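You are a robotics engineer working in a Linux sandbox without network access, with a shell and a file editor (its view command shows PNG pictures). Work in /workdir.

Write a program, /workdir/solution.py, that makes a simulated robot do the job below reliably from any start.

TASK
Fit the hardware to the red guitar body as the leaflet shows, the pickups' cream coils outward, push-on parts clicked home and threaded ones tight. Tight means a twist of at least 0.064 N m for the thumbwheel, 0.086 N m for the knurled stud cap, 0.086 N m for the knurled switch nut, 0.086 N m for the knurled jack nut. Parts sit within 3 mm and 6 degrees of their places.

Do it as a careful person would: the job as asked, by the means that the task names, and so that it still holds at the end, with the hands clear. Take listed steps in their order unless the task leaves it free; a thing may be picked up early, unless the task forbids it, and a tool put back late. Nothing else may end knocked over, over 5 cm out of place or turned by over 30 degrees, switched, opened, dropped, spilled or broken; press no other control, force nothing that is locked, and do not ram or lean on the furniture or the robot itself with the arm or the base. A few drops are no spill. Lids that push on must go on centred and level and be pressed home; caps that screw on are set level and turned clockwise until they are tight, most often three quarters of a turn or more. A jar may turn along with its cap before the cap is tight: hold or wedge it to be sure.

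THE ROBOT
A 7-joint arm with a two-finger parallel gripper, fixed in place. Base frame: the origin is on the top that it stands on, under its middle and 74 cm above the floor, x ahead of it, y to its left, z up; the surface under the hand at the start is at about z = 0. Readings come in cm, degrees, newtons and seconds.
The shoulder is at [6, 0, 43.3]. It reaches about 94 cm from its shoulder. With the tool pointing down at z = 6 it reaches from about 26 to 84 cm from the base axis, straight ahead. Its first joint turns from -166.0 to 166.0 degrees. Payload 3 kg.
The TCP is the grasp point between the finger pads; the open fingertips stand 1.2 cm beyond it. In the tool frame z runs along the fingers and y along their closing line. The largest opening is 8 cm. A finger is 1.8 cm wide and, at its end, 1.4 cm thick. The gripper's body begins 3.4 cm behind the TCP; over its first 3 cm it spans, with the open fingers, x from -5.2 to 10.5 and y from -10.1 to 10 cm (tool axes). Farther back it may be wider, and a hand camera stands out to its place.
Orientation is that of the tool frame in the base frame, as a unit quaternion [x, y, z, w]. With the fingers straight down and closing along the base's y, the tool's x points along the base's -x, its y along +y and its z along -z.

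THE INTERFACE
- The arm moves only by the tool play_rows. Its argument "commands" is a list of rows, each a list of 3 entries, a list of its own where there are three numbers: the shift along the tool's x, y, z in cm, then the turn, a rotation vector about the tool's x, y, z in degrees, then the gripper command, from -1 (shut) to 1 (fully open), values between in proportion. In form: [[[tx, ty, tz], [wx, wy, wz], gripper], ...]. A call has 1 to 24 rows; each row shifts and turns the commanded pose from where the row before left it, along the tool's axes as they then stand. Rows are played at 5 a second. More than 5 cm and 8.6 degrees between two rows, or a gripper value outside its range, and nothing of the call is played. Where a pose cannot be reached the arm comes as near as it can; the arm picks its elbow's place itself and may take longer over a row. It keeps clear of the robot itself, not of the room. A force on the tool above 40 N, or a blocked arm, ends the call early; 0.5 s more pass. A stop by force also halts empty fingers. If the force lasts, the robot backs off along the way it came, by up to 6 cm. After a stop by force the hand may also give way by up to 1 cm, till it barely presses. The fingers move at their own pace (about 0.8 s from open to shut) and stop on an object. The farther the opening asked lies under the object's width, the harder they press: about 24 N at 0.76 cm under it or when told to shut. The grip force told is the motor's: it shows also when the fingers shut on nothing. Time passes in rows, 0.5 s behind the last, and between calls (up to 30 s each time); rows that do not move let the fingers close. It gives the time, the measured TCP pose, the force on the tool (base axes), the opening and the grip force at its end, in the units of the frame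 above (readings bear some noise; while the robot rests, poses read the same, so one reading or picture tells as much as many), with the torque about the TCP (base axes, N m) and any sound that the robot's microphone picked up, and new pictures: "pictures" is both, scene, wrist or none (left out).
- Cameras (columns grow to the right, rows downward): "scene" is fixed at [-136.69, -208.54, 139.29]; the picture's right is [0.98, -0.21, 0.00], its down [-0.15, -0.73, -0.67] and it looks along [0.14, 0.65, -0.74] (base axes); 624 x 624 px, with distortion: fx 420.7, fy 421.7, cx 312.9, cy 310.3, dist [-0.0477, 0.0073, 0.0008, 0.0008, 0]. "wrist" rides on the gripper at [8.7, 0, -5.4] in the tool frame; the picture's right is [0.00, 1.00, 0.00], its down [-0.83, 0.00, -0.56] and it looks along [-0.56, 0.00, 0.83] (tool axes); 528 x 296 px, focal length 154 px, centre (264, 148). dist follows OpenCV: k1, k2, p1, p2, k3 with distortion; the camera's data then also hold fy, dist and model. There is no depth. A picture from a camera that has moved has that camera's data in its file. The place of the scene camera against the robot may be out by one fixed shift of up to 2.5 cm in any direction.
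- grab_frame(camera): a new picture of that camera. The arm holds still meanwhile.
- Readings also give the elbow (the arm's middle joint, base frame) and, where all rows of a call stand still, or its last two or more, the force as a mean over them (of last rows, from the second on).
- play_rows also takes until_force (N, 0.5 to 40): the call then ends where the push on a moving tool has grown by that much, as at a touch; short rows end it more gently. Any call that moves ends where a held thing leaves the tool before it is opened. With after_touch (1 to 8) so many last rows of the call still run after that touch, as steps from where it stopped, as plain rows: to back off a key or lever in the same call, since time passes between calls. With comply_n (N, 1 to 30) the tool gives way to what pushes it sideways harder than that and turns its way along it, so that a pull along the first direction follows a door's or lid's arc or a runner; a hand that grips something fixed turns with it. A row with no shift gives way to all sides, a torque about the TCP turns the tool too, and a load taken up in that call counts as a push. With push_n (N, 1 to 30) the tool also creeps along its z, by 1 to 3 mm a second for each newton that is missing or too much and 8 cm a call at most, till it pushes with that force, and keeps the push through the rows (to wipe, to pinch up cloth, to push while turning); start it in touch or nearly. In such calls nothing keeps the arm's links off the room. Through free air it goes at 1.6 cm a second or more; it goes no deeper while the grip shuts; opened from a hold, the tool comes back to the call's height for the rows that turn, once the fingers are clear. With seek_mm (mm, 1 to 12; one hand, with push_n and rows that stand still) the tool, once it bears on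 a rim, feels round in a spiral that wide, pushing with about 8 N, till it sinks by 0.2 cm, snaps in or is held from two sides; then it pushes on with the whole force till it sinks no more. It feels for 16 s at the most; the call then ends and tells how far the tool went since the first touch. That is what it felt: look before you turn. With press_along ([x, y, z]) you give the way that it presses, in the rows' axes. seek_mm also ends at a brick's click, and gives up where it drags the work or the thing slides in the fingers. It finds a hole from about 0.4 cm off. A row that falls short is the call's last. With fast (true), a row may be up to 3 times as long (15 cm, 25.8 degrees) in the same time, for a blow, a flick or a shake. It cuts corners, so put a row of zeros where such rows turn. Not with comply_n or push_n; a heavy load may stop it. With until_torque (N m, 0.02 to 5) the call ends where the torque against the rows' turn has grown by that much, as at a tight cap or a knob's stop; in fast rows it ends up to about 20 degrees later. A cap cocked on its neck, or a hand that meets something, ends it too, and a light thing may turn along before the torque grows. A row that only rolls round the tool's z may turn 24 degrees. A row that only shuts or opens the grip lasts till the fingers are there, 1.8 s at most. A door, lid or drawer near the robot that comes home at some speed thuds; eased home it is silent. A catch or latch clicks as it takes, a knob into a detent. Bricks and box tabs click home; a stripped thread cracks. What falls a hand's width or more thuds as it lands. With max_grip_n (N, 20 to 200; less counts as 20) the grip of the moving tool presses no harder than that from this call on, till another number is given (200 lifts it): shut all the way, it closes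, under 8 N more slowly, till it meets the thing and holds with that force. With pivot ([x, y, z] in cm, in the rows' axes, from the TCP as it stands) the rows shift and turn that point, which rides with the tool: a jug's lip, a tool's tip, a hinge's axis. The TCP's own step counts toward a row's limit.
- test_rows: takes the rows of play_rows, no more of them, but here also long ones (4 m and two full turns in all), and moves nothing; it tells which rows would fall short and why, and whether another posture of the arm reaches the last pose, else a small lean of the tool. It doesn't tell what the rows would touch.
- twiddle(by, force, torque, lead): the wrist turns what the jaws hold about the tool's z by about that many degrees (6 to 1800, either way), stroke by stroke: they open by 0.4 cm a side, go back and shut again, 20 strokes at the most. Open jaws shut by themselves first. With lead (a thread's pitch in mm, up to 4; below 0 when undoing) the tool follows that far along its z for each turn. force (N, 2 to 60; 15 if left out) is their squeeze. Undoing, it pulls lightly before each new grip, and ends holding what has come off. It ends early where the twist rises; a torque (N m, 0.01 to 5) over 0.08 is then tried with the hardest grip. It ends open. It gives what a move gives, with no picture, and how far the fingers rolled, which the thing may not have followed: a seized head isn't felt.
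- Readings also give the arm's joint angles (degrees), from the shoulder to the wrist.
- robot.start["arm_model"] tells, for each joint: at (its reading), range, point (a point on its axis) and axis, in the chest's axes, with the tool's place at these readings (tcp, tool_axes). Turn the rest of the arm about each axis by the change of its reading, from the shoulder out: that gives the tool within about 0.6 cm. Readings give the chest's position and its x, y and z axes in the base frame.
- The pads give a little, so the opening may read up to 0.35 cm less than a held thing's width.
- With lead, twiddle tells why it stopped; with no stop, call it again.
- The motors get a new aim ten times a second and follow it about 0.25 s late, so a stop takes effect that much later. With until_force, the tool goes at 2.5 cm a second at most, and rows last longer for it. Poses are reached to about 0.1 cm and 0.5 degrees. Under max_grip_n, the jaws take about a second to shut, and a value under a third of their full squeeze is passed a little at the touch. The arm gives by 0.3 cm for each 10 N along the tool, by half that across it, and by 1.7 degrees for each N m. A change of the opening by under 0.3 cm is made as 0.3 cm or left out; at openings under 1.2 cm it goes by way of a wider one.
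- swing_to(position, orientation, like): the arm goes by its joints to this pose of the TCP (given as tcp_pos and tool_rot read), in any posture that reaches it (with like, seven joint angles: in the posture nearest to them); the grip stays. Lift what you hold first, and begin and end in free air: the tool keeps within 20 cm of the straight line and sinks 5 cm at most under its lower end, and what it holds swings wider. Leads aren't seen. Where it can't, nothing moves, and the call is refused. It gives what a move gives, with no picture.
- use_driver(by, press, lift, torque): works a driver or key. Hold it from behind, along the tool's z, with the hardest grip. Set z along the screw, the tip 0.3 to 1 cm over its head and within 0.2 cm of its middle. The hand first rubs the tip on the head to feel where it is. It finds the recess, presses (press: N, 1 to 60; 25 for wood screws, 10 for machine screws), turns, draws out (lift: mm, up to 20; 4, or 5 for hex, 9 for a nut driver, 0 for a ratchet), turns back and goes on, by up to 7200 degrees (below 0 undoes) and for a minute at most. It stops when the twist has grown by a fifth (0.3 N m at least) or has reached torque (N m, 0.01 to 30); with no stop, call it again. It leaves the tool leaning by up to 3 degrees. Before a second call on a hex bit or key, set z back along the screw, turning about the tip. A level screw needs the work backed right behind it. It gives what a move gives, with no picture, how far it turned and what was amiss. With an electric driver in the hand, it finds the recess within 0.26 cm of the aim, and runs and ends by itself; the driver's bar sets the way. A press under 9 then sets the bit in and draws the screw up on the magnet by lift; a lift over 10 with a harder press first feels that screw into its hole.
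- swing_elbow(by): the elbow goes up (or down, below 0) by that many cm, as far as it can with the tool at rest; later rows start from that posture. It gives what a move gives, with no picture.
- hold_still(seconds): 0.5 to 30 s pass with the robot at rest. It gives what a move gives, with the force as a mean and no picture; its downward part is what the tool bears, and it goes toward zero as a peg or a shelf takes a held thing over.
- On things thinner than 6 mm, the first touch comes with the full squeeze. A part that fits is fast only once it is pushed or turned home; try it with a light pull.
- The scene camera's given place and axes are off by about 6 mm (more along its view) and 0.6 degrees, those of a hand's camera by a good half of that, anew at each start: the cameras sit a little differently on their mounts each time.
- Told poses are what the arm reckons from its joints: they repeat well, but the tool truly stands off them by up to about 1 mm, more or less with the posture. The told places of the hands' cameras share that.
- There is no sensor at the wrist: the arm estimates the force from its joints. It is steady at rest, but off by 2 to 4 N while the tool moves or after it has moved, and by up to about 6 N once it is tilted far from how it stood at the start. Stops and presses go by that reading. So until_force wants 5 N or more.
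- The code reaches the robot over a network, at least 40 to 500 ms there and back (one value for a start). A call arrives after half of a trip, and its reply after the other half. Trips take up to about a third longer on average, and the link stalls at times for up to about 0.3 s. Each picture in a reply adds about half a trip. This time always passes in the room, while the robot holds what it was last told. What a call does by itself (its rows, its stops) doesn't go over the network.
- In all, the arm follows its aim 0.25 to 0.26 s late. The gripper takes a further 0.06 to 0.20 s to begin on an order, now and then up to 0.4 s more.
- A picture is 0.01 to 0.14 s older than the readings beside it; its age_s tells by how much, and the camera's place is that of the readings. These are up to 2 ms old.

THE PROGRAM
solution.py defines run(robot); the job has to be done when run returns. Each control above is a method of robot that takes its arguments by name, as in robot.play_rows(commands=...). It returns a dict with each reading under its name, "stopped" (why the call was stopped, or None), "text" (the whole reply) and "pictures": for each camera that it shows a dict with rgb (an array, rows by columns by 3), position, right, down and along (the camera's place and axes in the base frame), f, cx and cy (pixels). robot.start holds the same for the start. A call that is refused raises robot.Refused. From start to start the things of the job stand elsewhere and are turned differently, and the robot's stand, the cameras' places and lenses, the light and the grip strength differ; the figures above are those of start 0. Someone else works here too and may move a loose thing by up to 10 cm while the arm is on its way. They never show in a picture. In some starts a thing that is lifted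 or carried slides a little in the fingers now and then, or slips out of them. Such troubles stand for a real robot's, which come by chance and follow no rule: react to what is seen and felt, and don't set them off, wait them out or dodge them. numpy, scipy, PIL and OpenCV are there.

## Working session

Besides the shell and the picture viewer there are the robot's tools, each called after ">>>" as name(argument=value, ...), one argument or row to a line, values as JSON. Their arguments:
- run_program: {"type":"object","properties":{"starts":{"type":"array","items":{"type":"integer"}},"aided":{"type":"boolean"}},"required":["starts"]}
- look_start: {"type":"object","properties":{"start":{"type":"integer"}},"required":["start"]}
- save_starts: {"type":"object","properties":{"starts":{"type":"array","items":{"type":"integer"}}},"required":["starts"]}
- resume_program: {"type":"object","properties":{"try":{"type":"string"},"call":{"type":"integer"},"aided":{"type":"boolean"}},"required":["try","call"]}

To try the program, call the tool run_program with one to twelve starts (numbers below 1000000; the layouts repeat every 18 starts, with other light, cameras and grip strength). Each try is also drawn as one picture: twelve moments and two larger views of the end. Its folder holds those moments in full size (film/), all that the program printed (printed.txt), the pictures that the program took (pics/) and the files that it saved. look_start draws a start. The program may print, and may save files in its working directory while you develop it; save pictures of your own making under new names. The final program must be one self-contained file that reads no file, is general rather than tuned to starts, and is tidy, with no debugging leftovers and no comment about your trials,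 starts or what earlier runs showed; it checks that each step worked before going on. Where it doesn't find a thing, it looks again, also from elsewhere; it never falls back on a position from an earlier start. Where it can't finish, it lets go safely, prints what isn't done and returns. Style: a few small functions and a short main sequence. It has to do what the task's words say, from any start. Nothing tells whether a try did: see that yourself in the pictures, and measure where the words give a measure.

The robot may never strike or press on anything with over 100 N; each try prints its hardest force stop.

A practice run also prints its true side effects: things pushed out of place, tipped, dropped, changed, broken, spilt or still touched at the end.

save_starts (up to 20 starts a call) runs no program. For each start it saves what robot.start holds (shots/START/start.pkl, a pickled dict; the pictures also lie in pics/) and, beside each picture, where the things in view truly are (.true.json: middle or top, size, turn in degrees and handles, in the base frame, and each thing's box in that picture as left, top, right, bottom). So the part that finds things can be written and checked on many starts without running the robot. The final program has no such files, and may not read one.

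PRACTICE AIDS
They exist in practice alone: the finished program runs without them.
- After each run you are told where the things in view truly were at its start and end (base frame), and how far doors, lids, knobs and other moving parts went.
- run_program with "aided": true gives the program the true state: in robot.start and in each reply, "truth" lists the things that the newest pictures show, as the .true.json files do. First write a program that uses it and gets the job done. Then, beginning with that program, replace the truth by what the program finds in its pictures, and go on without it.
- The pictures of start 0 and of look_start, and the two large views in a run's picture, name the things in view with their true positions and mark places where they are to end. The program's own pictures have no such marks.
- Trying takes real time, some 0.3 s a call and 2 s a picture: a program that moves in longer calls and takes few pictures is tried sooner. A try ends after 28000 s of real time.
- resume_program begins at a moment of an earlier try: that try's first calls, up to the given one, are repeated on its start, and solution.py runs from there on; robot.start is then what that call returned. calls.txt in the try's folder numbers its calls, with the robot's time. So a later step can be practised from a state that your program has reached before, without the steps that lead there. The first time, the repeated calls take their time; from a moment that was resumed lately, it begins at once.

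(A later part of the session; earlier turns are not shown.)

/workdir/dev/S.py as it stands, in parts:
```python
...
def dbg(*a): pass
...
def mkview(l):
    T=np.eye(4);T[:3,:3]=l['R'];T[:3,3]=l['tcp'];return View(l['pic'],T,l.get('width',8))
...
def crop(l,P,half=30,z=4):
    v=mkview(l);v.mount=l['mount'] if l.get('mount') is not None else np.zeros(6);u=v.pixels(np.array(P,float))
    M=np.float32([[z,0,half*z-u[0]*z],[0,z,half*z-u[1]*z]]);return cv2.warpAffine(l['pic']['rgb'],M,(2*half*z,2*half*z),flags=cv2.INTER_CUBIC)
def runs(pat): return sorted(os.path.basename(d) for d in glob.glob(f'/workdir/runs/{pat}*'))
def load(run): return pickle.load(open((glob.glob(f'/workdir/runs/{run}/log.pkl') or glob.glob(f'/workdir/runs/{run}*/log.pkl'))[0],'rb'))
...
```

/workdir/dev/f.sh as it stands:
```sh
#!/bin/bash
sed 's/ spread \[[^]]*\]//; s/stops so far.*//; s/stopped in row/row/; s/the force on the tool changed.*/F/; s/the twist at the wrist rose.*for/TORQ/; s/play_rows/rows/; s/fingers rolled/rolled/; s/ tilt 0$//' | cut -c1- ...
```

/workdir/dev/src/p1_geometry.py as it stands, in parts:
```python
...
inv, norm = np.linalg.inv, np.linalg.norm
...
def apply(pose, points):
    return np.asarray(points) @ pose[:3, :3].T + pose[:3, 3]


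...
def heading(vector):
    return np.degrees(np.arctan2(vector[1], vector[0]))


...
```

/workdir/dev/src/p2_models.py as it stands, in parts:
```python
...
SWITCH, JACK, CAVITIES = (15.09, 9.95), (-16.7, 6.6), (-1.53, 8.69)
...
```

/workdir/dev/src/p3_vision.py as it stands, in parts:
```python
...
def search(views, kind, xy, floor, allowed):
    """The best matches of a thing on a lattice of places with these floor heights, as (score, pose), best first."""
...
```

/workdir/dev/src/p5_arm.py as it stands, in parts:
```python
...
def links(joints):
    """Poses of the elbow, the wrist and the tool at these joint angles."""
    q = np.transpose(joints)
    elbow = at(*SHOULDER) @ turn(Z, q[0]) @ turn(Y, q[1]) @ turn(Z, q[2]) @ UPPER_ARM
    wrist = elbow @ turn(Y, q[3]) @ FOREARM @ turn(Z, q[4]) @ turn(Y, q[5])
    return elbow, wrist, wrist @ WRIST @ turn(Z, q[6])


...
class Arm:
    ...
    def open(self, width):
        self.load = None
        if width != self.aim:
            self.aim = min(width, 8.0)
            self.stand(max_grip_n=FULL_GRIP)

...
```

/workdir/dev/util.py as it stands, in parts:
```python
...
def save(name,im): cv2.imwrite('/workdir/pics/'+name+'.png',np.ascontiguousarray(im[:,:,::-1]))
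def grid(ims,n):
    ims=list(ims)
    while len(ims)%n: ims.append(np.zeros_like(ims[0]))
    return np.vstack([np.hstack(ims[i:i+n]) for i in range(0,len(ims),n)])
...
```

```bash
cd /workdir/runs; grep -v "^  \." 037_start12/dbg.txt | cut -c1-200
```

```text
  cand pickup [ 20.22 -38.26   0.  ] moved [ 0.02 -0.06] support 0.66 like 0.69 | off [0.02 0.04] foot 0.00 yaw 0.2 tilt 0
  cand pickup [ 20.17 -39.25   0.  ] moved [-0.03 -1.05] support 0.46 like 0.53 | off [-0.03 -0.95] foot 0.00 yaw -0.2 tilt 0
  cand pickup [ 20.27 -37.27   0.  ] moved [0.07 0.93] support 0.47 like 0.53 | off [0.07 1.03] foot 0.00 yaw 0.6 tilt 0
  cand pickup [ 20.22 -38.26   0.  ] moved [ 0.02 -0.06] support 0.66 like 0.69 | off [0.02 0.04] foot 0.00 yaw 0.2 tilt 0
again pickup 1.65 moved [ 0.02 -0.06] | off [0.02 0.04] foot 0.00 yaw 0.2 tilt 0
plan pickup 5.4 True [ 20.22 -38.26   2.6 ] [ 0. -0. -1.] 8.0
hover like 0.68 support 0.51 [-0.   -0.01]
to ok [-50.  23.   7. 150.  28.   1. -47.] got [-50.  24.   7. 150.  26.   1. -45.]
to ok [-29.  25.  14. 149.  59.  -4. -29.] got [-30.  25.  14. 150.  56.  -5. -26.]
CASE REF [ 14.  28.  26. 146. 126. -15.   4.] the robot refused a move (it found no way there; nothing moved)
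back ok [-29.  25.  14. 149.  59.  -4. -29.] got [-29.  25.  14. 150.  56.  -4. -26.]
CASE REF [ 14.  28.  26. 146. 126. -15.   4.] the robot refused a move (it found no way there; nothing moved)
back ok [-29.  25.  14. 149.  59.  -4. -29.] got [-29.  25.  14. 150.  56.  -4. -26.]
CASE REF [ 14.  28.  26. 146. 126. -15.   4.] the robot refused a move (it found no way there; nothing moved)
back ok [-29.  25.  14. 149.  59.  -4. -29.] got [-29.  25.  14. 150.  56.  -4. -26.]
q2-1 REF [ 14.  27.  26. 146. 126. -15.   4.] the robot refused a move (it found no way there; nothing moved)
back ok [-29.  25.  14. 149.  59.  -4. -29.] got [-29.  25.  14. 150.  56.  -4. -26.]
q2-2 REF [ 14.  26.  26. 146. 126. -15.   4.] the robot refused a move (it found no way there; nothing moved)
back ok [-29.  25.  14. 149.  59.  -4. -29.] got [-29.  25.  14. 150.  56.  -4. -26.]
q2-4 REF [ 14.  24.  26. 146. 126. -15.   4.] the robot refused a move (it found no way there; nothing moved)
back ok [-29.  25.  14. 149.  59.  -4. -29.] got [-29.  25.  14. 150.  56.  -4. -26.]
q2-8 REF [ 14.  20.  26. 146. 126. -15.   4.] the robot refused a move (it found no way there; nothing moved)
back ok [-29.  25.  14. 149.  59.  -4. -29.] got [-29.  25.  14. 150.  56.  -4. -26.]
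part 0.5 ok [ -8.  26.  20. 147.  92.  -9. -12.] got [ -6.  26.  18. 148.  92.  -9. -12.]
part 0.75 ok [  3.  27.  23. 147. 109. -12.  -4.] got [  3.  27.  23. 147. 107. -12.  -2.]
part 0.9 ok [ 10.  28.  25. 146. 119. -13.   1.] got [  7.  28.  28. 148. 114. -14.   6.]
part 1 ok [ 14.  28.  26. 146. 126. -15.   4.] got [ 13.  28.  26. 146. 127. -15.   2.]
real 45 cpu 1
```

```bash
cd /workdir/dev; cat > t11.py <<'E'
import re,glob,numpy as np
from S import *
rows=[]
for f in sorted(glob.glob('/workdir/runs/035_*/dbg.txt')):
    prev=None;g=0
    for l in open(f):
        m=re.search(r'g ([\d.]+) q \[([^\]]*)\]',l)
        if 'REFUSED swing_to' in l:
            q=np.array(eval(re.search(r"'like': (\[[^\]]*\])",l)[1])); rows.append((f[14:25],0,prev,q,g))
        elif m:
            q=np.array(m[2].split(),float);g=float(m[1])
            if 'swing_to' in l and prev is not None and np.abs(q-prev)[:6].max()>3 and g>15 and abs(q[6]-prev[6])<200: rows.append((f[14:25],1,prev,q,g))
            prev=q
out=[]
for f,ok,a,b,g in rows:
    t=links(np.linspace(a,b,20))[2]
    up=t[:,2,:3]; 
    d0=np.degrees(np.arccos(np.clip(up@up[0],-1,1))); d1=np.degrees(np.arccos(np.clip(up@up[-1],-1,1)))
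    out.append((round(d0.max()-d0[-1],1),round(np.minimum(d0,d1).max(),1),d0[-1].round(1),(min(t[0,2,3],t[-1,2,3])-t[:,2,3].min()).round(1),'ok ' if ok else 'REF',f,a.astype(int),b.astype(int)))
out.sort(key=lambda o:-o[0])
for i,o in enumerate(out):
    if i<25 or o[4]=='REF': print(*o)
E
python t11.py | uniq | cut -c1-150
```

```text
7.6 9.1 1.5 0.0 REF 035_start15 [-105   15   28  171  -50   14 -142] [ -38   27   10  155 -115   -9    0]
5.8 5.8 0.8 0.8 ok  035_start13 [ 65  43   1 109  -2  27 -36] [  6  25  10 153 -70   4 -48]
5.6 5.6 1.0 0.9 ok  035_start8/ [ -6  47   6 100  -8  32 -54] [  0  24  -7 153  50   3 -39]
5.0 5.3 0.6 0.5 ok  035_start11 [  73   40    1  114   -2   25 -118] [ 11  25  11 153 -69   5 -87]
4.5 22.4 32.6 0.4 ok  035_start1/ [ -13   26    1  142   26   44 -170] [ 21  20 -11 157  61   4 -19]
4.3 5.0 1.3 0.5 ok  035_start1/ [ 65  44   1 105  -2  30 -35] [ 18  24   9 153 -53   5 -54]
4.0 4.0 1.3 0.5 ok  035_start2/ [ 58  37   1 122  -2  20 -42] [ 13  25  -7 153  64   3 -12]
3.9 3.9 0.9 0.6 ok  035_start12 [ 60  37   0 122   0  20 -46] [ 18  25 -10 153  67   4 -23]
3.8 22.5 33.4 0.7 ok  035_start4/ [ -22   26    3  141   12   46 -172] [ 11  20 -10 158  64   4 -25]
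3.5 3.8 1.2 0.4 ok  035_start12 [ 61  40   2 116  -3  24 -38] [  5  25  11 152 -63   5 -51]
3.4 3.5 0.9 0.4 ok  035_start2/ [ 45  37   1 120  -3  22 -25] [ 11  24  11 153 -60   5 -52]
2.9 3.0 0.9 0.3 ok  035_start13 [ 61  33   0 130   0  16 -42] [ 18  25  -9 153  64   4 -24]
2.8 3.8 1.0 0.6 ok  035_start17 [ -61   17   24  168  -48   26 -160] [ -87   29    2  133   20   40 -163]
2.5 2.6 0.9 0.4 ok  035_start11 [ 79  38   3 120  -5  21 -94] [ 20  26  11 150 -54   6 -93]
2.4 2.7 1.5 0.2 ok  035_start11 [-25  31   0 134   0  13 -21] [  9  23   5 155 -66   2  -8]
2.4 2.4 2.1 0.2 ok  035_start15 [ 56  34   0 127  -1  17 -47] [ 12  25  -9 152  59   4 -21]
2.0 2.0 1.9 0.4 ok  035_start17 [ 73  34   0 128   0  17  42] [ 24  25  11 152 -60   5 -81]
1.8 2.1 0.4 0.1 ok  035_start11 [ 67  29   1 138  -4  12 -47] [ 24  24  10 154 -63   4 -51]
1.7 20.3 31.8 0.6 ok  035_start13 [ -15   26    1  141   35   43 -167] [ 16  20  -8 157  57   3 -48]
1.6 1.6 2.1 0.2 ok  035_start10 [ 57  31   0 134   0  13 -46] [ 17  25 -10 152  66   4 -27]
1.6 2.6 1.0 0.5 ok  035_start15 [-105   15   28  171  -50   14 -142] [-106   26   11  138    2   29 -158]
1.4 1.8 2.0 0.2 ok  035_start13 [ 73  29   0 140   0  10  -6] [ 20  24   6 154 -68   3 -84]
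0.9 0.9 0.6 0.1 ok  035_start4/ [ 39  25  16 153 -71   7 -85] [  24   23    0  156 -115    0  -60]
0.7 1.8 1.8 0.2 ok  035_start5/ [ 58  26  19 152 -72   8 -12] [   1   23    0  156 -120    0  -60]
0.6 0.7 1.4 0.1 ok  035_start10 [ 69  26   0 146  -3   7 -49] [ 16  24   8 154 -74   3 -81]
0.0 5.5 11.3 0.1 REF 035_start11 [   5   37  -43  150 -130  -21  -83] [  18   29  -11  153  -79    0 -121]
0.0 9.0 18.3 0.2 REF 035_start11 [   5   37  -43  150 -130  -21  -83] [ -31   32  -13  146  -63    1 -114]
0.0 5.7 9.0 0.2 REF 035_start12 [-29  25  14 149  59  -4 -29] [ 13  27  25 145 125 -14   4]
0.0 6.9 10.8 0.1 REF 035_start13 [-22  25  12 146  61  -1 -40] [ 17  26  23 148 125 -12   2]
0.0 7.0 9.9 0.2 REF 035_start13 [-25  25  12 147  62  -1 -61] [ 17  26  23 148 125 -12   2]
0.0 5.9 10.6 0.0 REF 035_start13 [ 28  19 -23 156 -58  -8 -44] [  72   22  -26  151 -131  -12  -60]
0.0 5.8 10.7 0.0 REF 035_start2/ [ 55  21 -22 154 -68 -11 -15] [  80   24  -29  148 -129  -15  -26]
0.0 7.2 9.9 0.2 REF 035_start8/ [-72  25  12 147  59  -1 -66] [-40  26  23 148 123 -12  -6]
```

```bash
cd /workdir/runs; grep -n "TROUBLE\|NOT SEATED\|====" 035_start1/dbg.txt | cut -c1-140 | tail -32; n=$(grep -n "==== step 19" 035_start1/dbg.txt | head -1 | cut -d: -f1); sed -n "$n,$((n+75))p" 035_start1/dbg.txt | grep -v cand | ../dev/f.sh 170
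```

```text
293:==== step 3 stud cap call 263 real 1008
366:==== step 4 stud cap call 325 real 1207
441:==== step 5 bridge call 387 real 1402
493:==== step 6 pickup call 422 real 1455
557:TROUBLE the pickup does not go onto its seat
558:==== step 6 pickup call 469 real 1593
666:==== step 7 pickup call 567 real 1763
696:TROUBLE the arm fell short of its aim
697:==== step 7 pickup call 589 real 1797
810:==== step 8 pickup ring call 693 real 1964
869:==== step 9 pickup ring call 739 real 2037
929:==== step 10 switch disc call 785 real 2145
972:==== step 11 switch nut call 818 real 2201
1069:==== step 12 switch tip call 903 real 2633
1121:==== step 13 jack plate call 943 real 2738
1161:==== step 14 jack nut call 972 real 2788
1252:==== step 15 control plate call 1052 real 3225
1296:==== step 16 cream knob call 1085 real 3284
1352:==== step 17 black knob call 1128 real 3375
1408:==== step 18 cream knob call 1170 real 3467
1464:==== step 19 black knob call 1214 real 3560
1512:TROUBLE the black knob does not click home
1513:==== step 19 black knob call 1249 real 3669
1565:TROUBLE the black knob is not in sight
1566:==== step 19 black knob call 1315 real 3751
1618:TROUBLE the black knob is not in sight
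1619:==== step 19 black knob call 1380 real 3832
1671:TROUBLE the black knob is not in sight
1672:==== step 19 black knob call 1445 real 3914
1726:TROUBLE the black knob is not in sight
1727:==== step 19 black knob call 1514 real 3995
1779:TROUBLE the black knob is not in sight
==== step 19 black knob call 1214 real 3560
  . 1215 t2491.7 swing_to   [19.96 15.73 13.69] F [-3.3, -1.6, 1.9] w 3.5 g 0.1 q [  49   14  -17  162 -132   -5  -74]  
  . pic 168
body [0.02 0.06] 0.01 [-0.01 -0.02  0.18] support 0.56
seated black knob [ 0.01  0.02 -0.01] 0.0 support 0.18 like 0.01 | off [ 0.9  -7.93] foot 0.00 yaw -0.0
EMPTY False
  . 1218 t2496.2 swing_to   [41.5   1.04 11.73] F [-3.3, -2.3, 2.6] w 3.5 g 0.2 q [  0  20  -9 155 -66   0 -54]  
  . 1219 t2498.7 swing_to   [ 32.54 -32.49   9.64] F [-2.7, -2.1, 1.2] w 3.5 g 0.0 q [-52  26   0 148  -2   5 -33]  
  . 1220 t2499.8 rows 2  [ 35.77 -36.23   9.76] F [-4.9, -1.9, 1.5] w 3.5 g 0.1 q [-50  29   0 139   0  11 -35]  
  . 1221 t2500.7 rows 1  [ 35.62 -36.32   8.38] F [-3.5, -1.4, 2.1] w 3.5 g 0.0 q [-50  32   0 138   0   9 -35]  
  . pic 169
again black knob 1.32 moved [0.01 0.14] | off [0.01 0.04] foot 0.00 yaw 0.0
plan black knob 5.8 True [ 35.71 -36.16   1.9 ] [ 0.  0. -1.] 3.5
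  . 1224 t2503.8 rows 2  [ 35.78 -36.19   4.89] F [-1.9, -0.7, 1.7] w 3.5 g 0.1 q [-53  38   1 136  -6   5 -45]  
  . pic 170
hover like 0.56 support 0.52 [ 0.01 -0.  ]
  . 1227 t2507.6 rows 8 {'until_force': 8} [ 35.75 -36.19   1.93] F [-3.1, -2.9, 2.0] w 3.5 g 0.1 q [-52  43   0 133  -6   3 -45]  
  . 1228 t2509.3 rows 3 {'max_grip_n': 200} [ 35.75 -36.19   1.93] F [-3.1, -3.0, 2.0] w 2.31 g 30.5 q [-52  43   0 133  -6   3 -45]  
  . 1229 t2511.0 rows 5  [ 35.67 -36.14   4.87] F [-1.8, -2.7, 2.8] w 2.31 g 29.3 q [-52  38   0 136  -6   5 -45]  
  . 1230 t2512.2 rows 2  [ 35.58 -36.1   10.41] F [-2.4, -1.9, 2.0] w 2.31 g 30.6 q [-54  28   2 140  -6  11 -46]  
  . 1231 t2514.6 swing_to   [42.25 -0.62  9.59] F [-2.5, -1.9, 1.4] w 2.31 g 29.8 q [-15  24   4 151 -68   7 -62]  
  . 1232 t2516.9 swing_to   [19.96 15.77 10.45] F [-2.6, -1.0, 1.6] w 2.31 g 29.9 q [  19   21    9  161 -130    4  -80]  
  . 1233 t2517.9 rows 1  [20.   15.75  9.18] F [-3.3, -1.0, 1.8] w 2.31 g 29.3 q [  17   24   11  160 -132    6  -78]  
  . pic 171
held [-0.1   0.02 -0.02] [ 0.   -2.75  0.  ] support 0.51 | off [-0.01 -0.09] foot -0.01 yaw 0.0
body [-0.02  0.05] -0.01 [ 0.01 -0.02  0.08] support 0.53
  . 1236 t2520.4 rows 1  [20.   15.93  9.19] F [-3.4, -1.2, 1.5] w 2.31 g 29.8 q [  17   24   11  160 -132    6  -78]  
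  . 1237 t2521.3 rows 1  [20.   15.92  9.19] F [-3.0, -1.1, 2.0] w 2.31 g 30.0 q [  15   24   12  160 -134    6  -76]  
  . 1238 t2522.2 rows 1  [20.05 15.79  9.18] F [-2.8, -0.6, 2.0] w 2.31 g 30.1 q [  17   24   11  160 -132    6  -78]  
  . 1239 t2525.7 rows 17 {'until_force': 6} [19.92 15.89  7.39] F [-1.6, -1.4, 3.6] w 2.31 g 30.4 q [  15   29   13  158 -135    9  -75] row 14: F
touch black knob True False [-0.08  0.    0.19]
  . 1240 t2528.5 rows 9 {'push_n': 14} [19.89 15.89  7.38] F [-1.7, -2.0, 12.1] w 2.31 g 30.1 q [  22   29    9  157 -140    7  -67]  
pressed 0 [-0.11  0.    0.18]
  . 1241 t2530.5 rows 3 {'max_grip_n': 200} [19.89 15.88  7.39] F [-2.0, -1.4, 3.3] w 3.5 g 0.1 q [  22   29    9  157 -140    7  -67]  
  . 1242 t2531.5 rows 2  [19.98 15.97  8.84] F [-2.2, -0.4, 3.7] w 3.5 g 0.1 q [  24   25    7  158 -138    4  -69]  
  . 1243 t2533.6 rows 3 {'max_grip_n': 200} [19.99 15.97  8.82] F [-2.3, -0.4, 3.7] w 0.0 g 23.0 q [  24   25    7  158 -138    4  -69]  
  . 1244 t2535.9 rows 8  [19.99 15.78 10.16] F [-2.9, -1.5, 1.0] w 0.0 g 22.7 q [   5   22   19  163 -124    8  -30]  
  . 1245 t2539.7 rows 20 {'until_force': 6} [20.1  15.75  8.22] F [-2.6, -1.2, 1.2] w 0.0 g 22.5 q [   4   28   20  161 -127   11  -28] row 16: F
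click touch [ 0.12 -0.07  1.02]
  . 1246 t2542.2 rows 9 {'push_n': np.float64(14.0)} [20.06 15.76  8.19] F [-1.2, -2.0, 14.0] w 0.0 g 23.1 q [   4   28   20  161 -128   11  -28]  
click 14.0 0 [ 0.08 -0.06  0.99]
  . 1247 t2544.7 rows 9 {'push_n': np.float64(22.0)} [20.06 15.77  8.18] F [-1.3, -2.7, 21.4] w 0.0 g 22.9 q [   4   28   20  161 -128   11  -28]  
click 22.0 0 [ 0.08 -0.05  0.98]
  . 1248 t2547.2 rows 9 {'push_n': np.float64(30.0)} [20.08 15.77  8.17] F [-0.7, -3.8, 31.6] w 0.0 g 23.3 q [   4   28   20  160 -128   11  -28]  
click 30.0 0 [ 0.1  -0.05  0.97]
  . 1249 t2548.6 rows 3  [19.88 15.77  9.27] F [-2.7, -0.7, 1.1] w 0.0 g 22.9 q [   4   25   20  162 -126   10  -29]  
TROUBLE the black knob does not click home
==== step 19 black knob call 1249 real 3669
  . 1250 t2550.3 rows 3 {'max_grip_n': 200} [19.9  15.78  9.36] F [-2.8, -0.6, 1.2] w 0.79 g 0.1 q [   4   24   20  162 -125   10  -29]  
  . 1251 t2551.4 rows 2  [19.88 15.88 10.98] F [-3.0, -1.2, 1.1] w 0.79 g 0.1 q [   7   19   18  164 -121    7  -33]  
  . 1252 t2553.3 rows 3 {'max_grip_n': 200} [19.9  15.86 10.97] F [-2.9, -1.3, 1.2] w 3.5 g 0.1 q [   6   20   18  164 -121    7  -33]  
  . 1253 t2555.6 rows 8  [19.97 15.79 13.68] F [-2.9, -2.1, 0.8] w 3.5 g 0.0 q [  29   10   -3  168 -110    0 -103]  
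  . pic 172
body [ 0.01 -0.03] -0.01 [-0.02 -0.02 -0.11] support 0.56
seated black knob [-0.1  -0.1  -0.03] -0.0 support 0.28 like 0.16 | off [ 0.2  -0.41] foot 0.30 yaw -0.0 tilt 41
  . 1256 t2558.8 rows 3 {'max_grip_n': 200} [19.99 15.78 13.68] F [-2.8, -2.1, 0.8] w 7.99 g 0.0 q [  29   10   -3  168 -110    0 -102]  
  . 1257 t2561.0 swing_to   [36.76 19.72 15.43] F [-2.0, -0.8, 0.8] w 7.99 g 0.0 q [ 37  12   0 153 -55  31 -51]  
  . 1258 t2563.2 swing_to   [30.68 27.84 20.66] F [-2.3, -0.8, 0.8] w 7.99 g 0.1 q [ 45  13   2 137   0  63   0]  
  . 1259 t2565.3 swing_to   [ 5.91 37.19 20.69] F [-1.7, -0.7, 0.3] w 7.99 g 0.0 q [ 87  13   2 136   0  63   0]  
  . pic 173
  . 1262 t2568.9 swing_to   [29.43 28.86 20.67] F [-3.3, -0.4, 0.3] w 7.99 g 0.1 q [ 51  13   0 137   0  63   0]  
  . pic 174
  . 1265 t2572.6 swing_to   [42.38  7.74 20.66] F [-3.2, -1.9, 2.3] w 7.99 g 0.2 q [ 12  13   0 136   0  63   0]  
  . pic 175
  . 1268 t2576.1 swing_to   [ 39.11 -16.9   20.64] F [-2.5, -0.4, 1.8] w 7.99 g 0.0 q [-26  13   0 137   0  63   0]  
  . pic 176
  . 1271 t2579.6 swing_to   [ 21.07 -33.99  20.65] F [-3.5, -2.8, 2.0] w 7.99 g 0.2 q [-66  13   0 137   0  63   0]  
  . pic 177
  . 1274 t2583.2 swing_to   [ -3.67 -35.9   20.64] F [-1.2, -1.7, 1.3] w 7.99 g 0.0 q [-102   13   -3  137    0   63    0]  
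  . pic 178
  . 1277 t2586.8 swing_to   [  5.99 -52.36  30.89] F [-2.7, -2.4, 1.9] w 7.99 g 0.1 q [-91  11   1 121   0  59   0]  
  . pic 179
  . 1280 t2591.0 swing_to   [ 35.27 -43.39  30.97] F [-2.8, -2.2, 1.8] w 7.99 g 0.0 q [-55  10   0 121   0  59   0]  
  . pic 180
```

```bash
cd /workdir/runs; for k in "knob" "switch tip"; do for d in 035_start*; do grep -v "^  \." $d/dbg.txt | awk -v k="$k" -v d=${d#035_start} '/^====/{on=index($0,k)>0; if(on) printf "\n%s:%s ", d,$3} on&&/^(touch|sought|pressed|click|TROUBLE)/{s=$0; gsub(/ +/," ",s); sub(/(black|cream) knob |switch tip /,"",s); sub(/True False /,"",s); printf "%s ", substr(s,1,42)}' ; done; done | cut -c1-200
```

```text
1:16 touch [-0.02 0.01 0.1 ] pressed 0 [-0.01 -0.02 -0.6 ] click touch [0.02 0.08 0.15] click 14.0 0 [0.03 0.09 0.12] click 22.0 1 [0. 0.09 0.02] 
1:17 touch [-0.04 0.04 0.23] pressed 0 [-0.02 -0.08 -0.52] click touch [0.01 0.04 0.17] click 14.0 0 [-0.01 0.06 0.13] click 22.0 1 [-0.01 0.05 0.03] 
1:18 touch False False [-0.06 0.11 -0.2 ] pressed 0 [-0.05 0.11 -0.2 ] click touch [-0.01 -0.01 0.15] click 14.0 1 [-0. -0.01 0.05] 
1:19 touch [-0.08 0. 0.19] pressed 0 [-0.11 0. 0.18] click touch [ 0.12 -0.07 1.02] click 14.0 0 [ 0.08 -0.06 0.99] click 22.0 0 [ 0.08 -0.05 0.98] click 30.0 0 [ 0.1 -0.05 0.97] TROUBLE the does not 
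1:19 TROUBLE the is not in sight 
1:19 TROUBLE the is not in sight 
1:19 TROUBLE the is not in sight 
1:19 TROUBLE the is not in sight 
1:19 TROUBLE the is not in sight 
10:16 touch [-0.07 -0.07 0.03] pressed 0 [-0.09 -0.1 -0.66] click touch [-0.02 0.01 0.18] click 14.0 0 [-0.03 0.02 0.15] click 22.0 1 [-0.01 0.05 0.08] 
10:17 touch [ 0.01 -0.01 0.1 ] pressed 0 [-0.05 -0.1 -0.01] click touch [0.05 0.01 0.19] click 14.0 1 [0.05 0.03 0.06] 
10:18 touch [0. 0.07 0.2 ] pressed 0 [0.01 0.1 0.14] TROUBLE the arm has no clear way 
10:18 TROUBLE the is not where it was 
10:18 TROUBLE the is not where it was 
10:18 TROUBLE the is not where it was 
10:18 TROUBLE the is not where it was 
10:18 TROUBLE the is not where it was 
11:16 touch [0.01 0.04 0.17] pressed 0 [0.02 0.04 0.17] click touch [-0.03 0.04 1.03] click 14.0 0 [-0.01 0.05 0.99] click 22.0 0 [-0.02 0.05 0.98] click 30.0 0 [-0.03 0.07 0.94] TROUBLE the does not 
11:16 touch [-0.05 0.01 1.66] sought [-0.05 0.17 1.25] touch [-0.06 -0.01 0.91] sought [-0.29 0.12 0.7 ] touch [-0.03 0.01 0.71] sought [0.33 0.12 0.7 ] TROUBLE the does not go onto its seat 
11:16 click touch [ 0.03 -0.03 0.02] click 14.0 0 [ 0.03 -0.01 0.02] click 22.0 0 [ 0.04 -0. 0.01] click 30.0 0 [0.03 0.01 0.01] 
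11:17 TROUBLE the robot refused a move (it found 
11:17 TROUBLE the robot refused a move (it found 
11:17 TROUBLE the robot refused a move (it found 
11:17 TROUBLE the robot refused a move (it found 
11:17 TROUBLE the robot refused a move (it found 
11:17 TROUBLE the robot refused a move (it found 
12:16 touch [ 0.02 -0.03 -0.02] pressed 0 [ 0. -0.02 -0.77] click touch [ 0.03 -0.02 0.1 ] click 14.0 1 [ 0.02 -0.02 0.01] 
12:17 touch [-0.01 0.03 0.03] pressed 1 [-0.04 -0.05 -0.76] 
12:18 touch [ 0.04 -0. 0.19] pressed 1 [ 0.06 0.04 -0.65] 
12:19 TROUBLE the slipped out of the fingers 
12:19 touch [-0.04 0.03 0.02] pressed 0 [-0.03 0.04 0. ] click touch [-0.04 -0. 0.78] click 14.0 0 [-0.05 -0. 0.75] click 22.0 0 [-0.05 -0.01 0.74] click 30.0 0 [-0.05 -0.01 0.73] TROUBLE the does not
12:19 TROUBLE the is not in sight 
12:19 TROUBLE the is not in sight 
12:19 TROUBLE the is not in sight 
12:19 TROUBLE the is not in sight 
13:16 touch [-0.04 -0.04 -0.02] pressed 1 [-0.01 -0.06 -0.76] 
13:17 TROUBLE the robot refused a move (it found 
13:17 touch False False [ 0.03 -0.03 -0.53] pressed 1 [ 0.04 -0.05 -0.73] 
13:18 touch [0.03 0. 0.05] pressed 0 [ 0.06 0.03 -0.59] click touch [ 0.03 -0.05 0.15] click 14.0 0 [ 0.02 -0.05 0.13] click 22.0 1 [ 0.03 -0.05 0.03] 
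13:19 touch [ 0.03 -0.05 -0.04] pressed 0 [ 0.05 -0.02 -0.7 ] click touch [-0.01 0.02 0.14] click 14.0 0 [-0.01 0.03 0.11] click 22.0 1 [0.02 0.02 0.03] 
15:16 touch [-0.02 -0.03 0.08] pressed 1 [ 0.01 -0.04 -0.68] 
15:17 touch [ 0.01 -0.05 -0.35] pressed 0 [ 0.03 -0.04 -0.73] click touch [ 0.05 -0.02 0.16] click 14.0 1 [0.03 0.01 0.04] 
15:18 touch [0. 0.02 0.02] pressed 0 [ 0.01 -0.02 -0.02] click touch [-0.02 -0.01 0.16] click 14.0 1 [-0.01 0.01 0.02] 
15:19 TROUBLE the slipped out of the fingers 
15:19 touch [0.01 0.05 0.03] pressed 0 [0. 0.03 0.01] click touch [ 0. -0.01 0.15] click 14.0 1 [0.02 0. 0.03] 
17:16 touch [0.01 0.06 0.02] pressed 1 [ 0.02 0.05 -0.72] 
17:17 touch [-0.01 0.05 -0.08] pressed 1 [-0.02 0.01 -0.81] 
17:18 touch [-0.03 0.05 0.44] sought [ 0.03 -0.05 -0.7 ] 
17:19 touch [0.11 0.03 0.04] pressed 0 [ 0.07 -0.04 -0.65] click touch [-0. 0. 0.15] click 14.0 1 [ 0.02 -0.01 0.05] 
2:16 TROUBLE the robot refused a move (it found 
2:16 touch [-0.04 0.03 0. ] pressed 1 [-0.01 -0.08 -0.82] 
2:17 touch [-0.06 0.03 0.01] pressed 0 [-0.02 -0.01 -0.14] click touch [ 0.05 -0.01 0.15] click 14.0 1 [ 0.07 -0.03 0.05] 
2:18 touch [-0.05 0.02 0.04] pressed 0 [-0.05 -0. 0.03] click touch [-0.04 -0.04 0.17] click 14.0 1 [-0.01 -0.05 0.04] 
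2:19 touch [0.06 0. 0.06] pressed 0 [-0.02 -0.04 -0.67] click touch [-0.02 0.02 0.17] click 14.0 1 [0.01 0.02 0.05] 
4:16 touch [-0. 0.03 -0.02] pressed 0 [-0.02 -0.02 -0.68] click touch [ 0.02 -0.05 0.17] click 14.0 0 [ 0.02 -0.04 0.14] click 22.0 1 [-0. -0.07 0.05] 
4:17 touch [-0.01 0.03 0.03] pressed 0 [-0.03 -0.01 -0.09] click touch [0.09 0.01 0.16] click 14.0 1 [ 0.1 -0.06 0.06] 
4:18 touch [-0.05 0.01 0.06] pressed 0 [-0.05 -0.05 0.01] click touch [0.1 0.03 0.19] click 14.0 0 [0.09 0.02 0.17] click 22.0 1 [ 0.13 -0.03 0.08] 
4:19 touch [-0.03 0. 0.1 ] pressed 0 [-0.04 -0.02 0.07] click touch [0.01 0.01 0.12] 
5:16 touch [-0.08 -0. 0.07] pressed 0 [-0.12 -0.07 -0.65] click touch [-0.02 0.03 0.13] click 14.0 0 [-0.04 0.04 0.09] click 22.0 1 [-0.06 0.02 0.02] 
5:17 touch False False [ 0.02 -0.04 -0.54] pressed 1 [ 0. -0.04 -0.66] 
5:18 touch [ 0.04 -0.01 -0.03] pressed 0 [ 0.03 -0.03 -0.27] click touch [ 0.02 -0.03 0.15] click 14.0 1 [ 0.04 -0.08 0.09] 
5:19 touch [ 0.02 -0.08 0.04] pressed 0 [ 0.01 -0.11 0. ] click touch [ 0.04 -0.06 0.15] click 14.0 1 [ 0.08 -0.1 0.04] 
8:16 touch [-0.02 0.05 0.05] pressed 1 [-0.05 -0.03 -0.71] 
8:17 touch [ 0.01 -0.01 0.04] pressed 0 [ 0.02 -0.03 0.01] click touch [0.01 0.02 0.16] click 14.0 0 [0.02 0.04 0.13] click 22.0 1 [0.01 0.02 0.03] 
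8:18 touch [-0.03 -0.01 0.07] pressed 0 [-0.01 -0.03 -0.63] click touch [ 0.06 -0.05 0.16] click 14.0 0 [ 0.07 -0.05 0.13] click 22.0 1 [ 0.08 -0.07 0.04] 
8:19 touch [-0.01 -0.01 0.14] pressed 0 [ 0.04 -0.07 0.07] click touch [ 0. -0.02 0.15] click 14.0 0 [ 0. -0.02 0.13] click 22.0 1 [-0.01 -0.03 0.04] 
1:12 touch [0.08 0.03 0.14] pressed 0 [ 0.06 0.03 -0.13] click touch [0.01 0.02 0.58] click 14.0 1 [ 0.05 -0.04 0.13] 
10:12 touch [0.03 0.01 0.47] sought [ 0.05 0.13 -0.37] 
11:12 touch [0.01 0.06 0.13] pressed 1 [-0.01 0.07 -0.52] 
12:12 touch [-0. -0.03 0.41] sought [ 0.11 0.27 -0.37] pressed 1 [ 0.14 0.22 -0.68] 
13:12 touch [0.02 0.05 0.17] pressed 0 [ 0.01 0.03 -0.34] click touch [ 0. -0.02 0.17] click 14.0 1 [ 0.11 -0.08 -0.06] 
15:12 touch [-0.04 -0.05 0.28] sought [-0.11 0.07 -0.17] pressed 1 [-0.05 0.03 -0.68] 
17:12 touch [0.03 0.03 0.17] pressed 1 [ 0.01 0.02 -0.59] 
2:12 touch [0.04 0.01 0.34] sought [ 0.14 -0.04 -0.46] 
4:12 touch [ 0.08 -0.04 0.12] pressed 0 [ 0.19 -0.23 -0.96] click touch [-0.04 -0. 0.03] click 14.0 0 [-0.01 0.06 -0.84] click 22.0 0 [-0.01 0.06 -0.84] click 30.0 0 [-0.01 0.06 -0.84] 
5:12 touch [-0.03 0.01 0.39] sought [ 0.11 -0.04 -0.53] 
8:12 touch [0.06 0.04 0.57] sought [ 0.04 -0. -0.08] 
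```

```bash
cd /workdir/runs; n=$(grep -n "==== step 12" 035_start4/dbg.txt | head -1 | cut -d: -f1); sed -n "$((n+22)),$((n+56))p" 035_start4/dbg.txt | grep -v cand | ../dev/f.sh 190; echo;  n=$(grep -n "==== step 19" 035_start4/dbg.txt | head -1 | cut -d: -f1); sed -n "$((n+28)),$((n+50))p" 035_start4/dbg.txt | grep -v cand | ../dev/f.sh 190;
```

```text
  . 752 t1494.5 rows 8 {'until_force': 8} [ 13.41 -38.11   1.57] F [0.2, 0.3, 2.5] w 2.14 g 0.0 q [ -72   43    3  143 -137   56    3]  
  . 753 t1496.1 rows 3 {'max_grip_n': 200} [ 13.4  -38.11   1.57] F [0.0, -0.2, 1.4] w 0.78 g 33.9 q [ -72   43    3  143 -138   56    3]  
  . 754 t1497.7 rows 5  [ 13.36 -38.07   4.56] F [0.5, -1.2, 2.5] w 0.78 g 33.5 q [ -71   37    3  147 -136   54    1]  
  . 755 t1498.8 rows 2  [ 13.34 -38.11  10.13] F [-0.1, -1.5, 2.6] w 0.78 g 34.0 q [ -71   25    2  152 -134   49   -2]  
  . 756 t1500.9 swing_to   [ 19.46 -32.46  10.26] F [-0.9, 0.7, 2.5] w 0.78 g 34.1 q [-52  25   0 148 -84  47 -59]  
  . 757 t1503.0 swing_to   [ 28.24 -22.08   9.93] F [0.0, 0.2, 2.4] w 0.78 g 33.8 q [ -36   26    0  145  -34   47 -117]  
  . 758 t1505.0 swing_to   [38.52 -8.47 10.17] F [-0.8, 1.4, 0.6] w 0.78 g 33.7 q [ -21   26    2  141   13   46 -172]  
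  . 759 t1505.8 rows 1  [38.5  -8.46  8.9 ] F [0.1, 1.7, 1.5] w 0.78 g 34.3 q [ -22   28    2  140   13   44 -174]  
  . 760 t1506.8 hold_still  {'seconds': 0.5} [38.48 -8.42  8.89] F [0.1, 1.7, 1.6] w 0.78 g 34.8 q [ -22   28    2  140   13   44 -174]  
  . pic 92
held [-0.08  0.   -0.01] [ 0.   -0.43 -0.01] support 0.66 | off [-0.18  0.16] foot 1.00 yaw 102.4 tilt 169
body [ 0.17 -0.13] 0.03 [-0.03 -0.03  0.37] support 0.67
  . 762 t1507.8 rows 1  [38.66 -8.65  8.82] F [0.0, 0.7, 1.4] w 0.78 g 33.9 q [ -21   29    2  140   13   45 -173]  
  . 763 t1508.5 rows 1  [38.77 -8.63  8.85] F [-0.9, -0.1, 0.4] w 0.78 g 33.6 q [ -21   29    2  140   13   45 -173]  
  . 764 t1509.3 rows 1  [38.76 -8.64  8.84] F [-0.4, 0.0, 0.2] w 0.78 g 34.4 q [ -21   29    2  139   13   45 -173]  
  . 765 t1511.9 rows 12 {'until_force': 6} [38.8  -8.68  7.67] F [0.1, 0.6, 2.9] w 0.78 g 34.0 q [ -22   31    2  139   13   44 -173] row 10: F
touch switch tip True False [ 0.08 -0.04  0.12]
  . 766 t1514.2 rows 9 {'push_n': 14} [38.91 -8.87  6.59] F [1.3, -1.1, 10.1] w 0.78 g 34.3 q [ -22   33    2  138   13   43 -173]  
pressed 0 [ 0.19 -0.23 -0.96]
  . 767 t1516.0 rows 3 {'max_grip_n': 200} [38.9  -8.88  6.59] F [0.5, 1.9, 1.1] w 2.07 g 0.1 q [ -22   33    2  138   13   43 -173]  
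  . 768 t1517.2 rows 3  [38.52 -8.41  8.61] F [0.4, 0.4, 2.1] w 2.07 g 0.1 q [ -22   29    3  140   13   44 -173]  
  . 769 t1519.2 rows 3 {'max_grip_n': 200} [38.51 -8.41  8.6 ] F [1.1, 1.8, 0.5] w 0.0 g 26.2 q [ -21   29    3  140   13   44 -172]  
  . 770 t1520.0 rows 1  [38.51 -8.39 10.22] F [-0.1, 0.7, 1.7] w 0.0 g 26.9 q [ -22   26    3  141   12   46 -172]  
  . 771 t1524.2 swing_to   [37.85 -7.97 11.4 ] F [1.9, -0.2, 1.6] w 0.0 g 26.4 q [ 11  20 -10 158  64   4 -25]  
  . 772 t1529.0 rows 21 {'until_force': 6} [37.8  -7.96  8.42] F [0.9, 0.8, 0.3] w 0.0 g 26.8 q [  0  27   0 152  79   0 -40]  
click touch [-0.04 -0.    0.03]
  . 773 t1531.3 rows 9 {'push_n': np.float64(14.0)} [37.83 -7.9   7.55] F [0.1, 2.0, 16.3] w 0.0 g 26.4 q [ -2  29   4 150  86  -2 -47]  
click 14.0 0 [-0.01  0.06 -0.84]
  . 774 t1533.7 rows 9 {'push_n': np.float64(22.0)} [37.83 -7.9   7.55] F [0.5, 1.9, 23.8] w 0.0 g 26.7 q [ -2  30   4 149  87  -2 -48]  
click 22.0 0 [-0.01  0.06 -0.84]
  . 775 t1536.0 rows 9 {'push_n': np.float64(30.0)} [37.83 -7.9   7.55] F [0.3, 1.6, 31.7] w 0.0 g 26.8 q [ -3  30   4 149  88  -2 -49]  
click 30.0 0 [-0.01  0.06 -0.84]
  . 776 t1537.5 rows 4  [37.83 -8.01 10.6 ] F [1.1, -0.1, 2.1] w 0.0 g 26.2 q [  7  21  -6 157  66   3 -28]  
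  . 777 t1539.2 rows 3 {'max_grip_n': 200} [37.84 -8.02 10.59] F [1.3, 0.0, 1.9] w 2.11 g 0.0 q [  7  22  -6 157  67   3 -28]  
  . 778 t1543.5 swing_to   [38.51 -9.91 12.88] F [-0.6, 1.2, 0.0] w 2.11 g 0.0 q [ -26   22    4  142   10   50 -172]  

  . 1068 t2068.4 swing_to   [31.57  8.76 12.61] F [2.5, 0.1, 1.8] w 2.31 g 34.2 q [  3  13  -1 166 -72   1 -65]  
  . 1069 t2070.4 swing_to   [20.33 12.65 12.87] F [1.4, 0.6, 1.8] w 2.31 g 34.2 q [  17   13    2  166 -130    0  -81]  
  . 1070 t2071.2 rows 1  [20.52 12.64  9.24] F [2.4, -1.2, 2.9] w 2.31 g 33.7 q [   9   24   11  161 -138    7  -72]  
  . 1071 t2072.2 hold_still  {'seconds': 0.5} [20.52 12.65  9.25] F [2.3, -1.2, 2.9] w 2.31 g 34.5 q [   9   24   11  161 -138    7  -72]  
  . pic 128
held [-0.08  0.01 -0.02] [ 0.    0.06 -0.  ] support 0.51 | off [-0.14 -0.03] foot 0.06 yaw -0.0
body [0.06 0.03] 0.03 [ 0.05 -0.05 -0.02] support 0.57
  . 1073 t2073.2 rows 1  [20.52 12.74  9.25] F [3.0, -0.8, 3.6] w 2.31 g 33.5 q [   9   24   11  161 -138    7  -72]  
  . 1074 t2074.0 rows 1  [20.51 12.74  9.14] F [1.5, -1.2, 2.9] w 2.31 g 34.8 q [   8   24   12  162 -139    8  -72]  
  . 1075 t2074.7 rows 1  [20.5  12.85  9.23] F [0.9, 1.1, 2.8] w 2.31 g 33.5 q [   8   24   12  161 -139    7  -72]  
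  . 1076 t2078.2 rows 17 {'until_force': 6} [20.48 12.76  7.3 ] F [1.5, 0.2, 3.8] w 2.31 g 34.2 q [   7   29   14  160 -141   11  -70] row 15: F
touch black knob True False [-0.03  0.    0.1 ]
  . 1077 t2079.2 rows 9 {'push_n': 14} [20.47 12.74  7.27] F [1.4, -1.0, 9.5] w 2.31 g 33.8 q [   7   29   14  160 -141   11  -70]  out of reach, approached as far as the arm can: row 2 (row
pressed 0 [-0.04 -0.02  0.07]
  . 1078 t2081.0 rows 3 {'max_grip_n': 200} [20.47 12.73  7.28] F [2.0, 0.3, 3.4] w 3.54 g 0.1 q [   7   29   14  160 -141   11  -70]  
  . 1079 t2081.9 rows 2  [20.56 12.82  9.02] F [2.3, 0.8, 0.8] w 3.54 g 0.1 q [   8   24   12  161 -138    8  -72]  
  . 1080 t2083.7 rows 3 {'max_grip_n': 200} [20.57 12.82  8.99] F [1.2, -0.8, 0.6] w 0.0 g 25.6 q [   9   24   12  161 -138    7  -73]  
  . 1081 t2085.1 rows 4  [20.49 12.69 10.16] F [1.7, 0.8, 2.0] w 0.0 g 25.3 q [   0   22   18  164 -131    9  -53]  
  . 1082 t2089.7 rows 20 {'until_force': 6} [20.47 12.7   7.32] F [1.9, 0.1, 2.7] w 0.0 g 25.1 q [  -2   30   19  161 -136   14  -50] row 20: F
click touch [0.01 0.01 0.12]
  . 1083 t2090.9 rows 3  [20.47 12.71 10.24] F [0.7, 0.1, 0.9] w 0.0 g 25.1 q [  -1   22   18  164 -132    8  -53]  
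  . 1084 t2092.6 rows 3 {'max_grip_n': 200} [20.49 12.71 10.22] F [0.8, 0.2, 0.9] w 3.5 g 0.2 q [  -1   22   18  164 -132    8  -53]  
  . 1085 t2094.0 rows 4  [20.44 12.6  13.7 ] F [0.6, -0.2, 1.7] w 3.5 g 0.0 q [  18   11    0  168 -123    0  -90]  
```

```bash
cd /workdir/runs; ls 035_start4 | head -20; grep -i "tip" 035_start4/*.txt | grep -v dbg.txt | cut -c1-400 | head; python - <<'E'
import pickle
L=pickle.load(open('/workdir/runs/035_start4/log.pkl','rb'))
for i,l in enumerate(L):
    for t in l['truth']:
        if t['name']=='switch tip' and l['step']>=12: print(i,l['step'],t['centre'],t['foot_top_z'],t.get('tilt'),{k:v for k,v in t.items() if k not in('centre','foot_top_z','name','tilt','box')})
E
```

```text
calls.txt
dbg.txt
film
film.png
log.pkl
pics
printed.txt
solution.py
states.pkl
90 12 [13.1, -38.7, 0.5] [-0.2, 1.1] 85 {'size': [1.0, 1.0, 1.7], 'yaw': 142.0}
91 12 [13.1, -38.7, 0.5] [-0.2, 1.1] 85 {'size': [1.0, 1.0, 1.7], 'yaw': 142.0}
92 12 [37.8, -7.9, 8.2] [7.2, 9.2] 169 {'size': [1.0, 1.0, 1.7], 'yaw': -44.0}
```

```bash
cd /workdir/dev; python - <<'E'
from S import *
L=load('035_start4')
ims=[]
for i in (92,93,94,len(L)-1):
    l=L[i]; P=apply(l['body'],(*SWITCH,6)); ims.append(crop(l,P,30,5)); print(i,l['by'],[(t['name'],t['centre'],t.get('tilt')) for t in l['truth'] if 'switch' in t['name']])
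save('a',grid(ims,4))
E
grep -A3 "^  . 778 " ../runs/035_start4/dbg.txt | ./f.sh; grep "seated switch tip" ../runs/035_start4/dbg.txt
```

```text
92 ['do_step', 'place', 'aim'] [('switch disc', [37.7, -7.9, 4.3], 0), ('knurled switch nut', [37.8, -7.9, 4.7], 0), ('switch tip', [37.8, -7.9, 8.2], 169)]
93 ['run', 'do_step', 'is_seated'] [('switch disc', [37.7, -7.9, 4.3], 0), ('knurled switch nut', [37.8, -7.9, 4.7], 0)]
94 ['run', 'dbg_step', 'is_seated'] []
130 ['<module>', 'run', 'run'] []
  . 778 t1543.5 swing_to   [38.51 -9.91 12.88] F [-0.6, 1.2, 0.0] w 2.11 g 0.0 q [ -26   22    4  142   10   50 -172]  
  . 779 t1544.2 rows 1  [ 41.64 -10.85  12.84] F [-0.6, 0.8, 0.4] w 2.11 g 0.0 q [ -25   25    4  135    9   53 -170]  
  . 780 t1545.3 hold_still  {'seconds': 0.5} [ 41.62 -10.89  12.84] F [-0.3, 1.1, 1.2] w 2.11 g 0.1 q [ -25   25    4  135    9   53 -171]  
  . pic 93
seated switch tip [-0.1   0.01  0.98] -0.1 support 0.34 like 0.01 
seated switch tip [-0.03  0.02 -0.08] -0.0 support 0.18 like 0.04 
```

View /workdir/dev/pics/a.png

```text
The path /workdir/dev/pics/a.png does not exist. Please provide a valid path.
```

```bash
cd /workdir/dev; grep -n "def save" -A3 util.py; ls -t /workdir/pics | head -3
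```

```text
34:def save(name,im): cv2.imwrite('/workdir/pics/'+name+'.png',np.ascontiguousarray(im[:,:,::-1]))
35-def grid(ims,n):
36-    ims=list(ims)
37-    while len(ims)%n: ims.append(np.zeros_like(ims[0]))
a.png
b.png
m.png
```

View /workdir/pics/a.png

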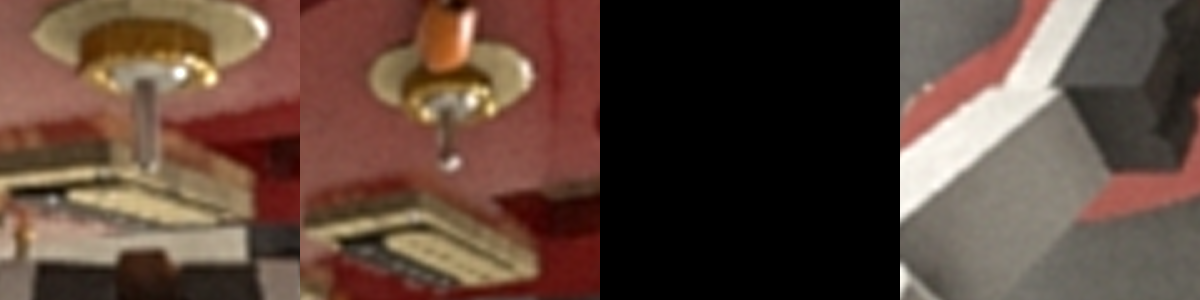

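```bash
cd /workdir/dev; python - <<'E'
from S import *
ims=[]
for r in runs('035_'):
    L=load(r)
    for i,l in enumerate(L):
        if l['step']==12 and l['by'][-1]=='aim':
            v=mkview(l);v.mount=l['mount']
            t=[t for t in l['truth'] if t['name']=='switch tip'][0]
            P=np.array(t['centre'])
            im=crop(l,P+(0,0,-.9),32,5).copy()
            cv2.putText(im,f"{r[9:]} t{t['tilt']} w{l['width']}",(2,15),0,.5,(255,255,0),1)
            ims.append(im)
            print(r,i,t['centre'],t['tilt'],t['yaw'],'tool heading',round(heading(v.tool[:2,0])),'pitch',np.degrees(np.arccos(-v.tool[2,2])).round(),'centre in tool',apply(inv(v.tool),P).round(2),'w',l['width'])
save('a',grid(ims,4))
E
```

```text
035_start1 135 [39.6, -2.6, 8.2] 4 -64.0 tool heading -46 pitch 35.0 centre in tool [-0.39 -0.02  1.14] w 0.82
035_start10 93 [40.7, -4.3, 8.1] 2 -79.0 tool heading -90 pitch 35.0 centre in tool [-0.28  0.    1.19] w 0.81Traceback (most recent call last):
  File "<stdin>", line 8, in <module>
IndexError: list index out of range
```

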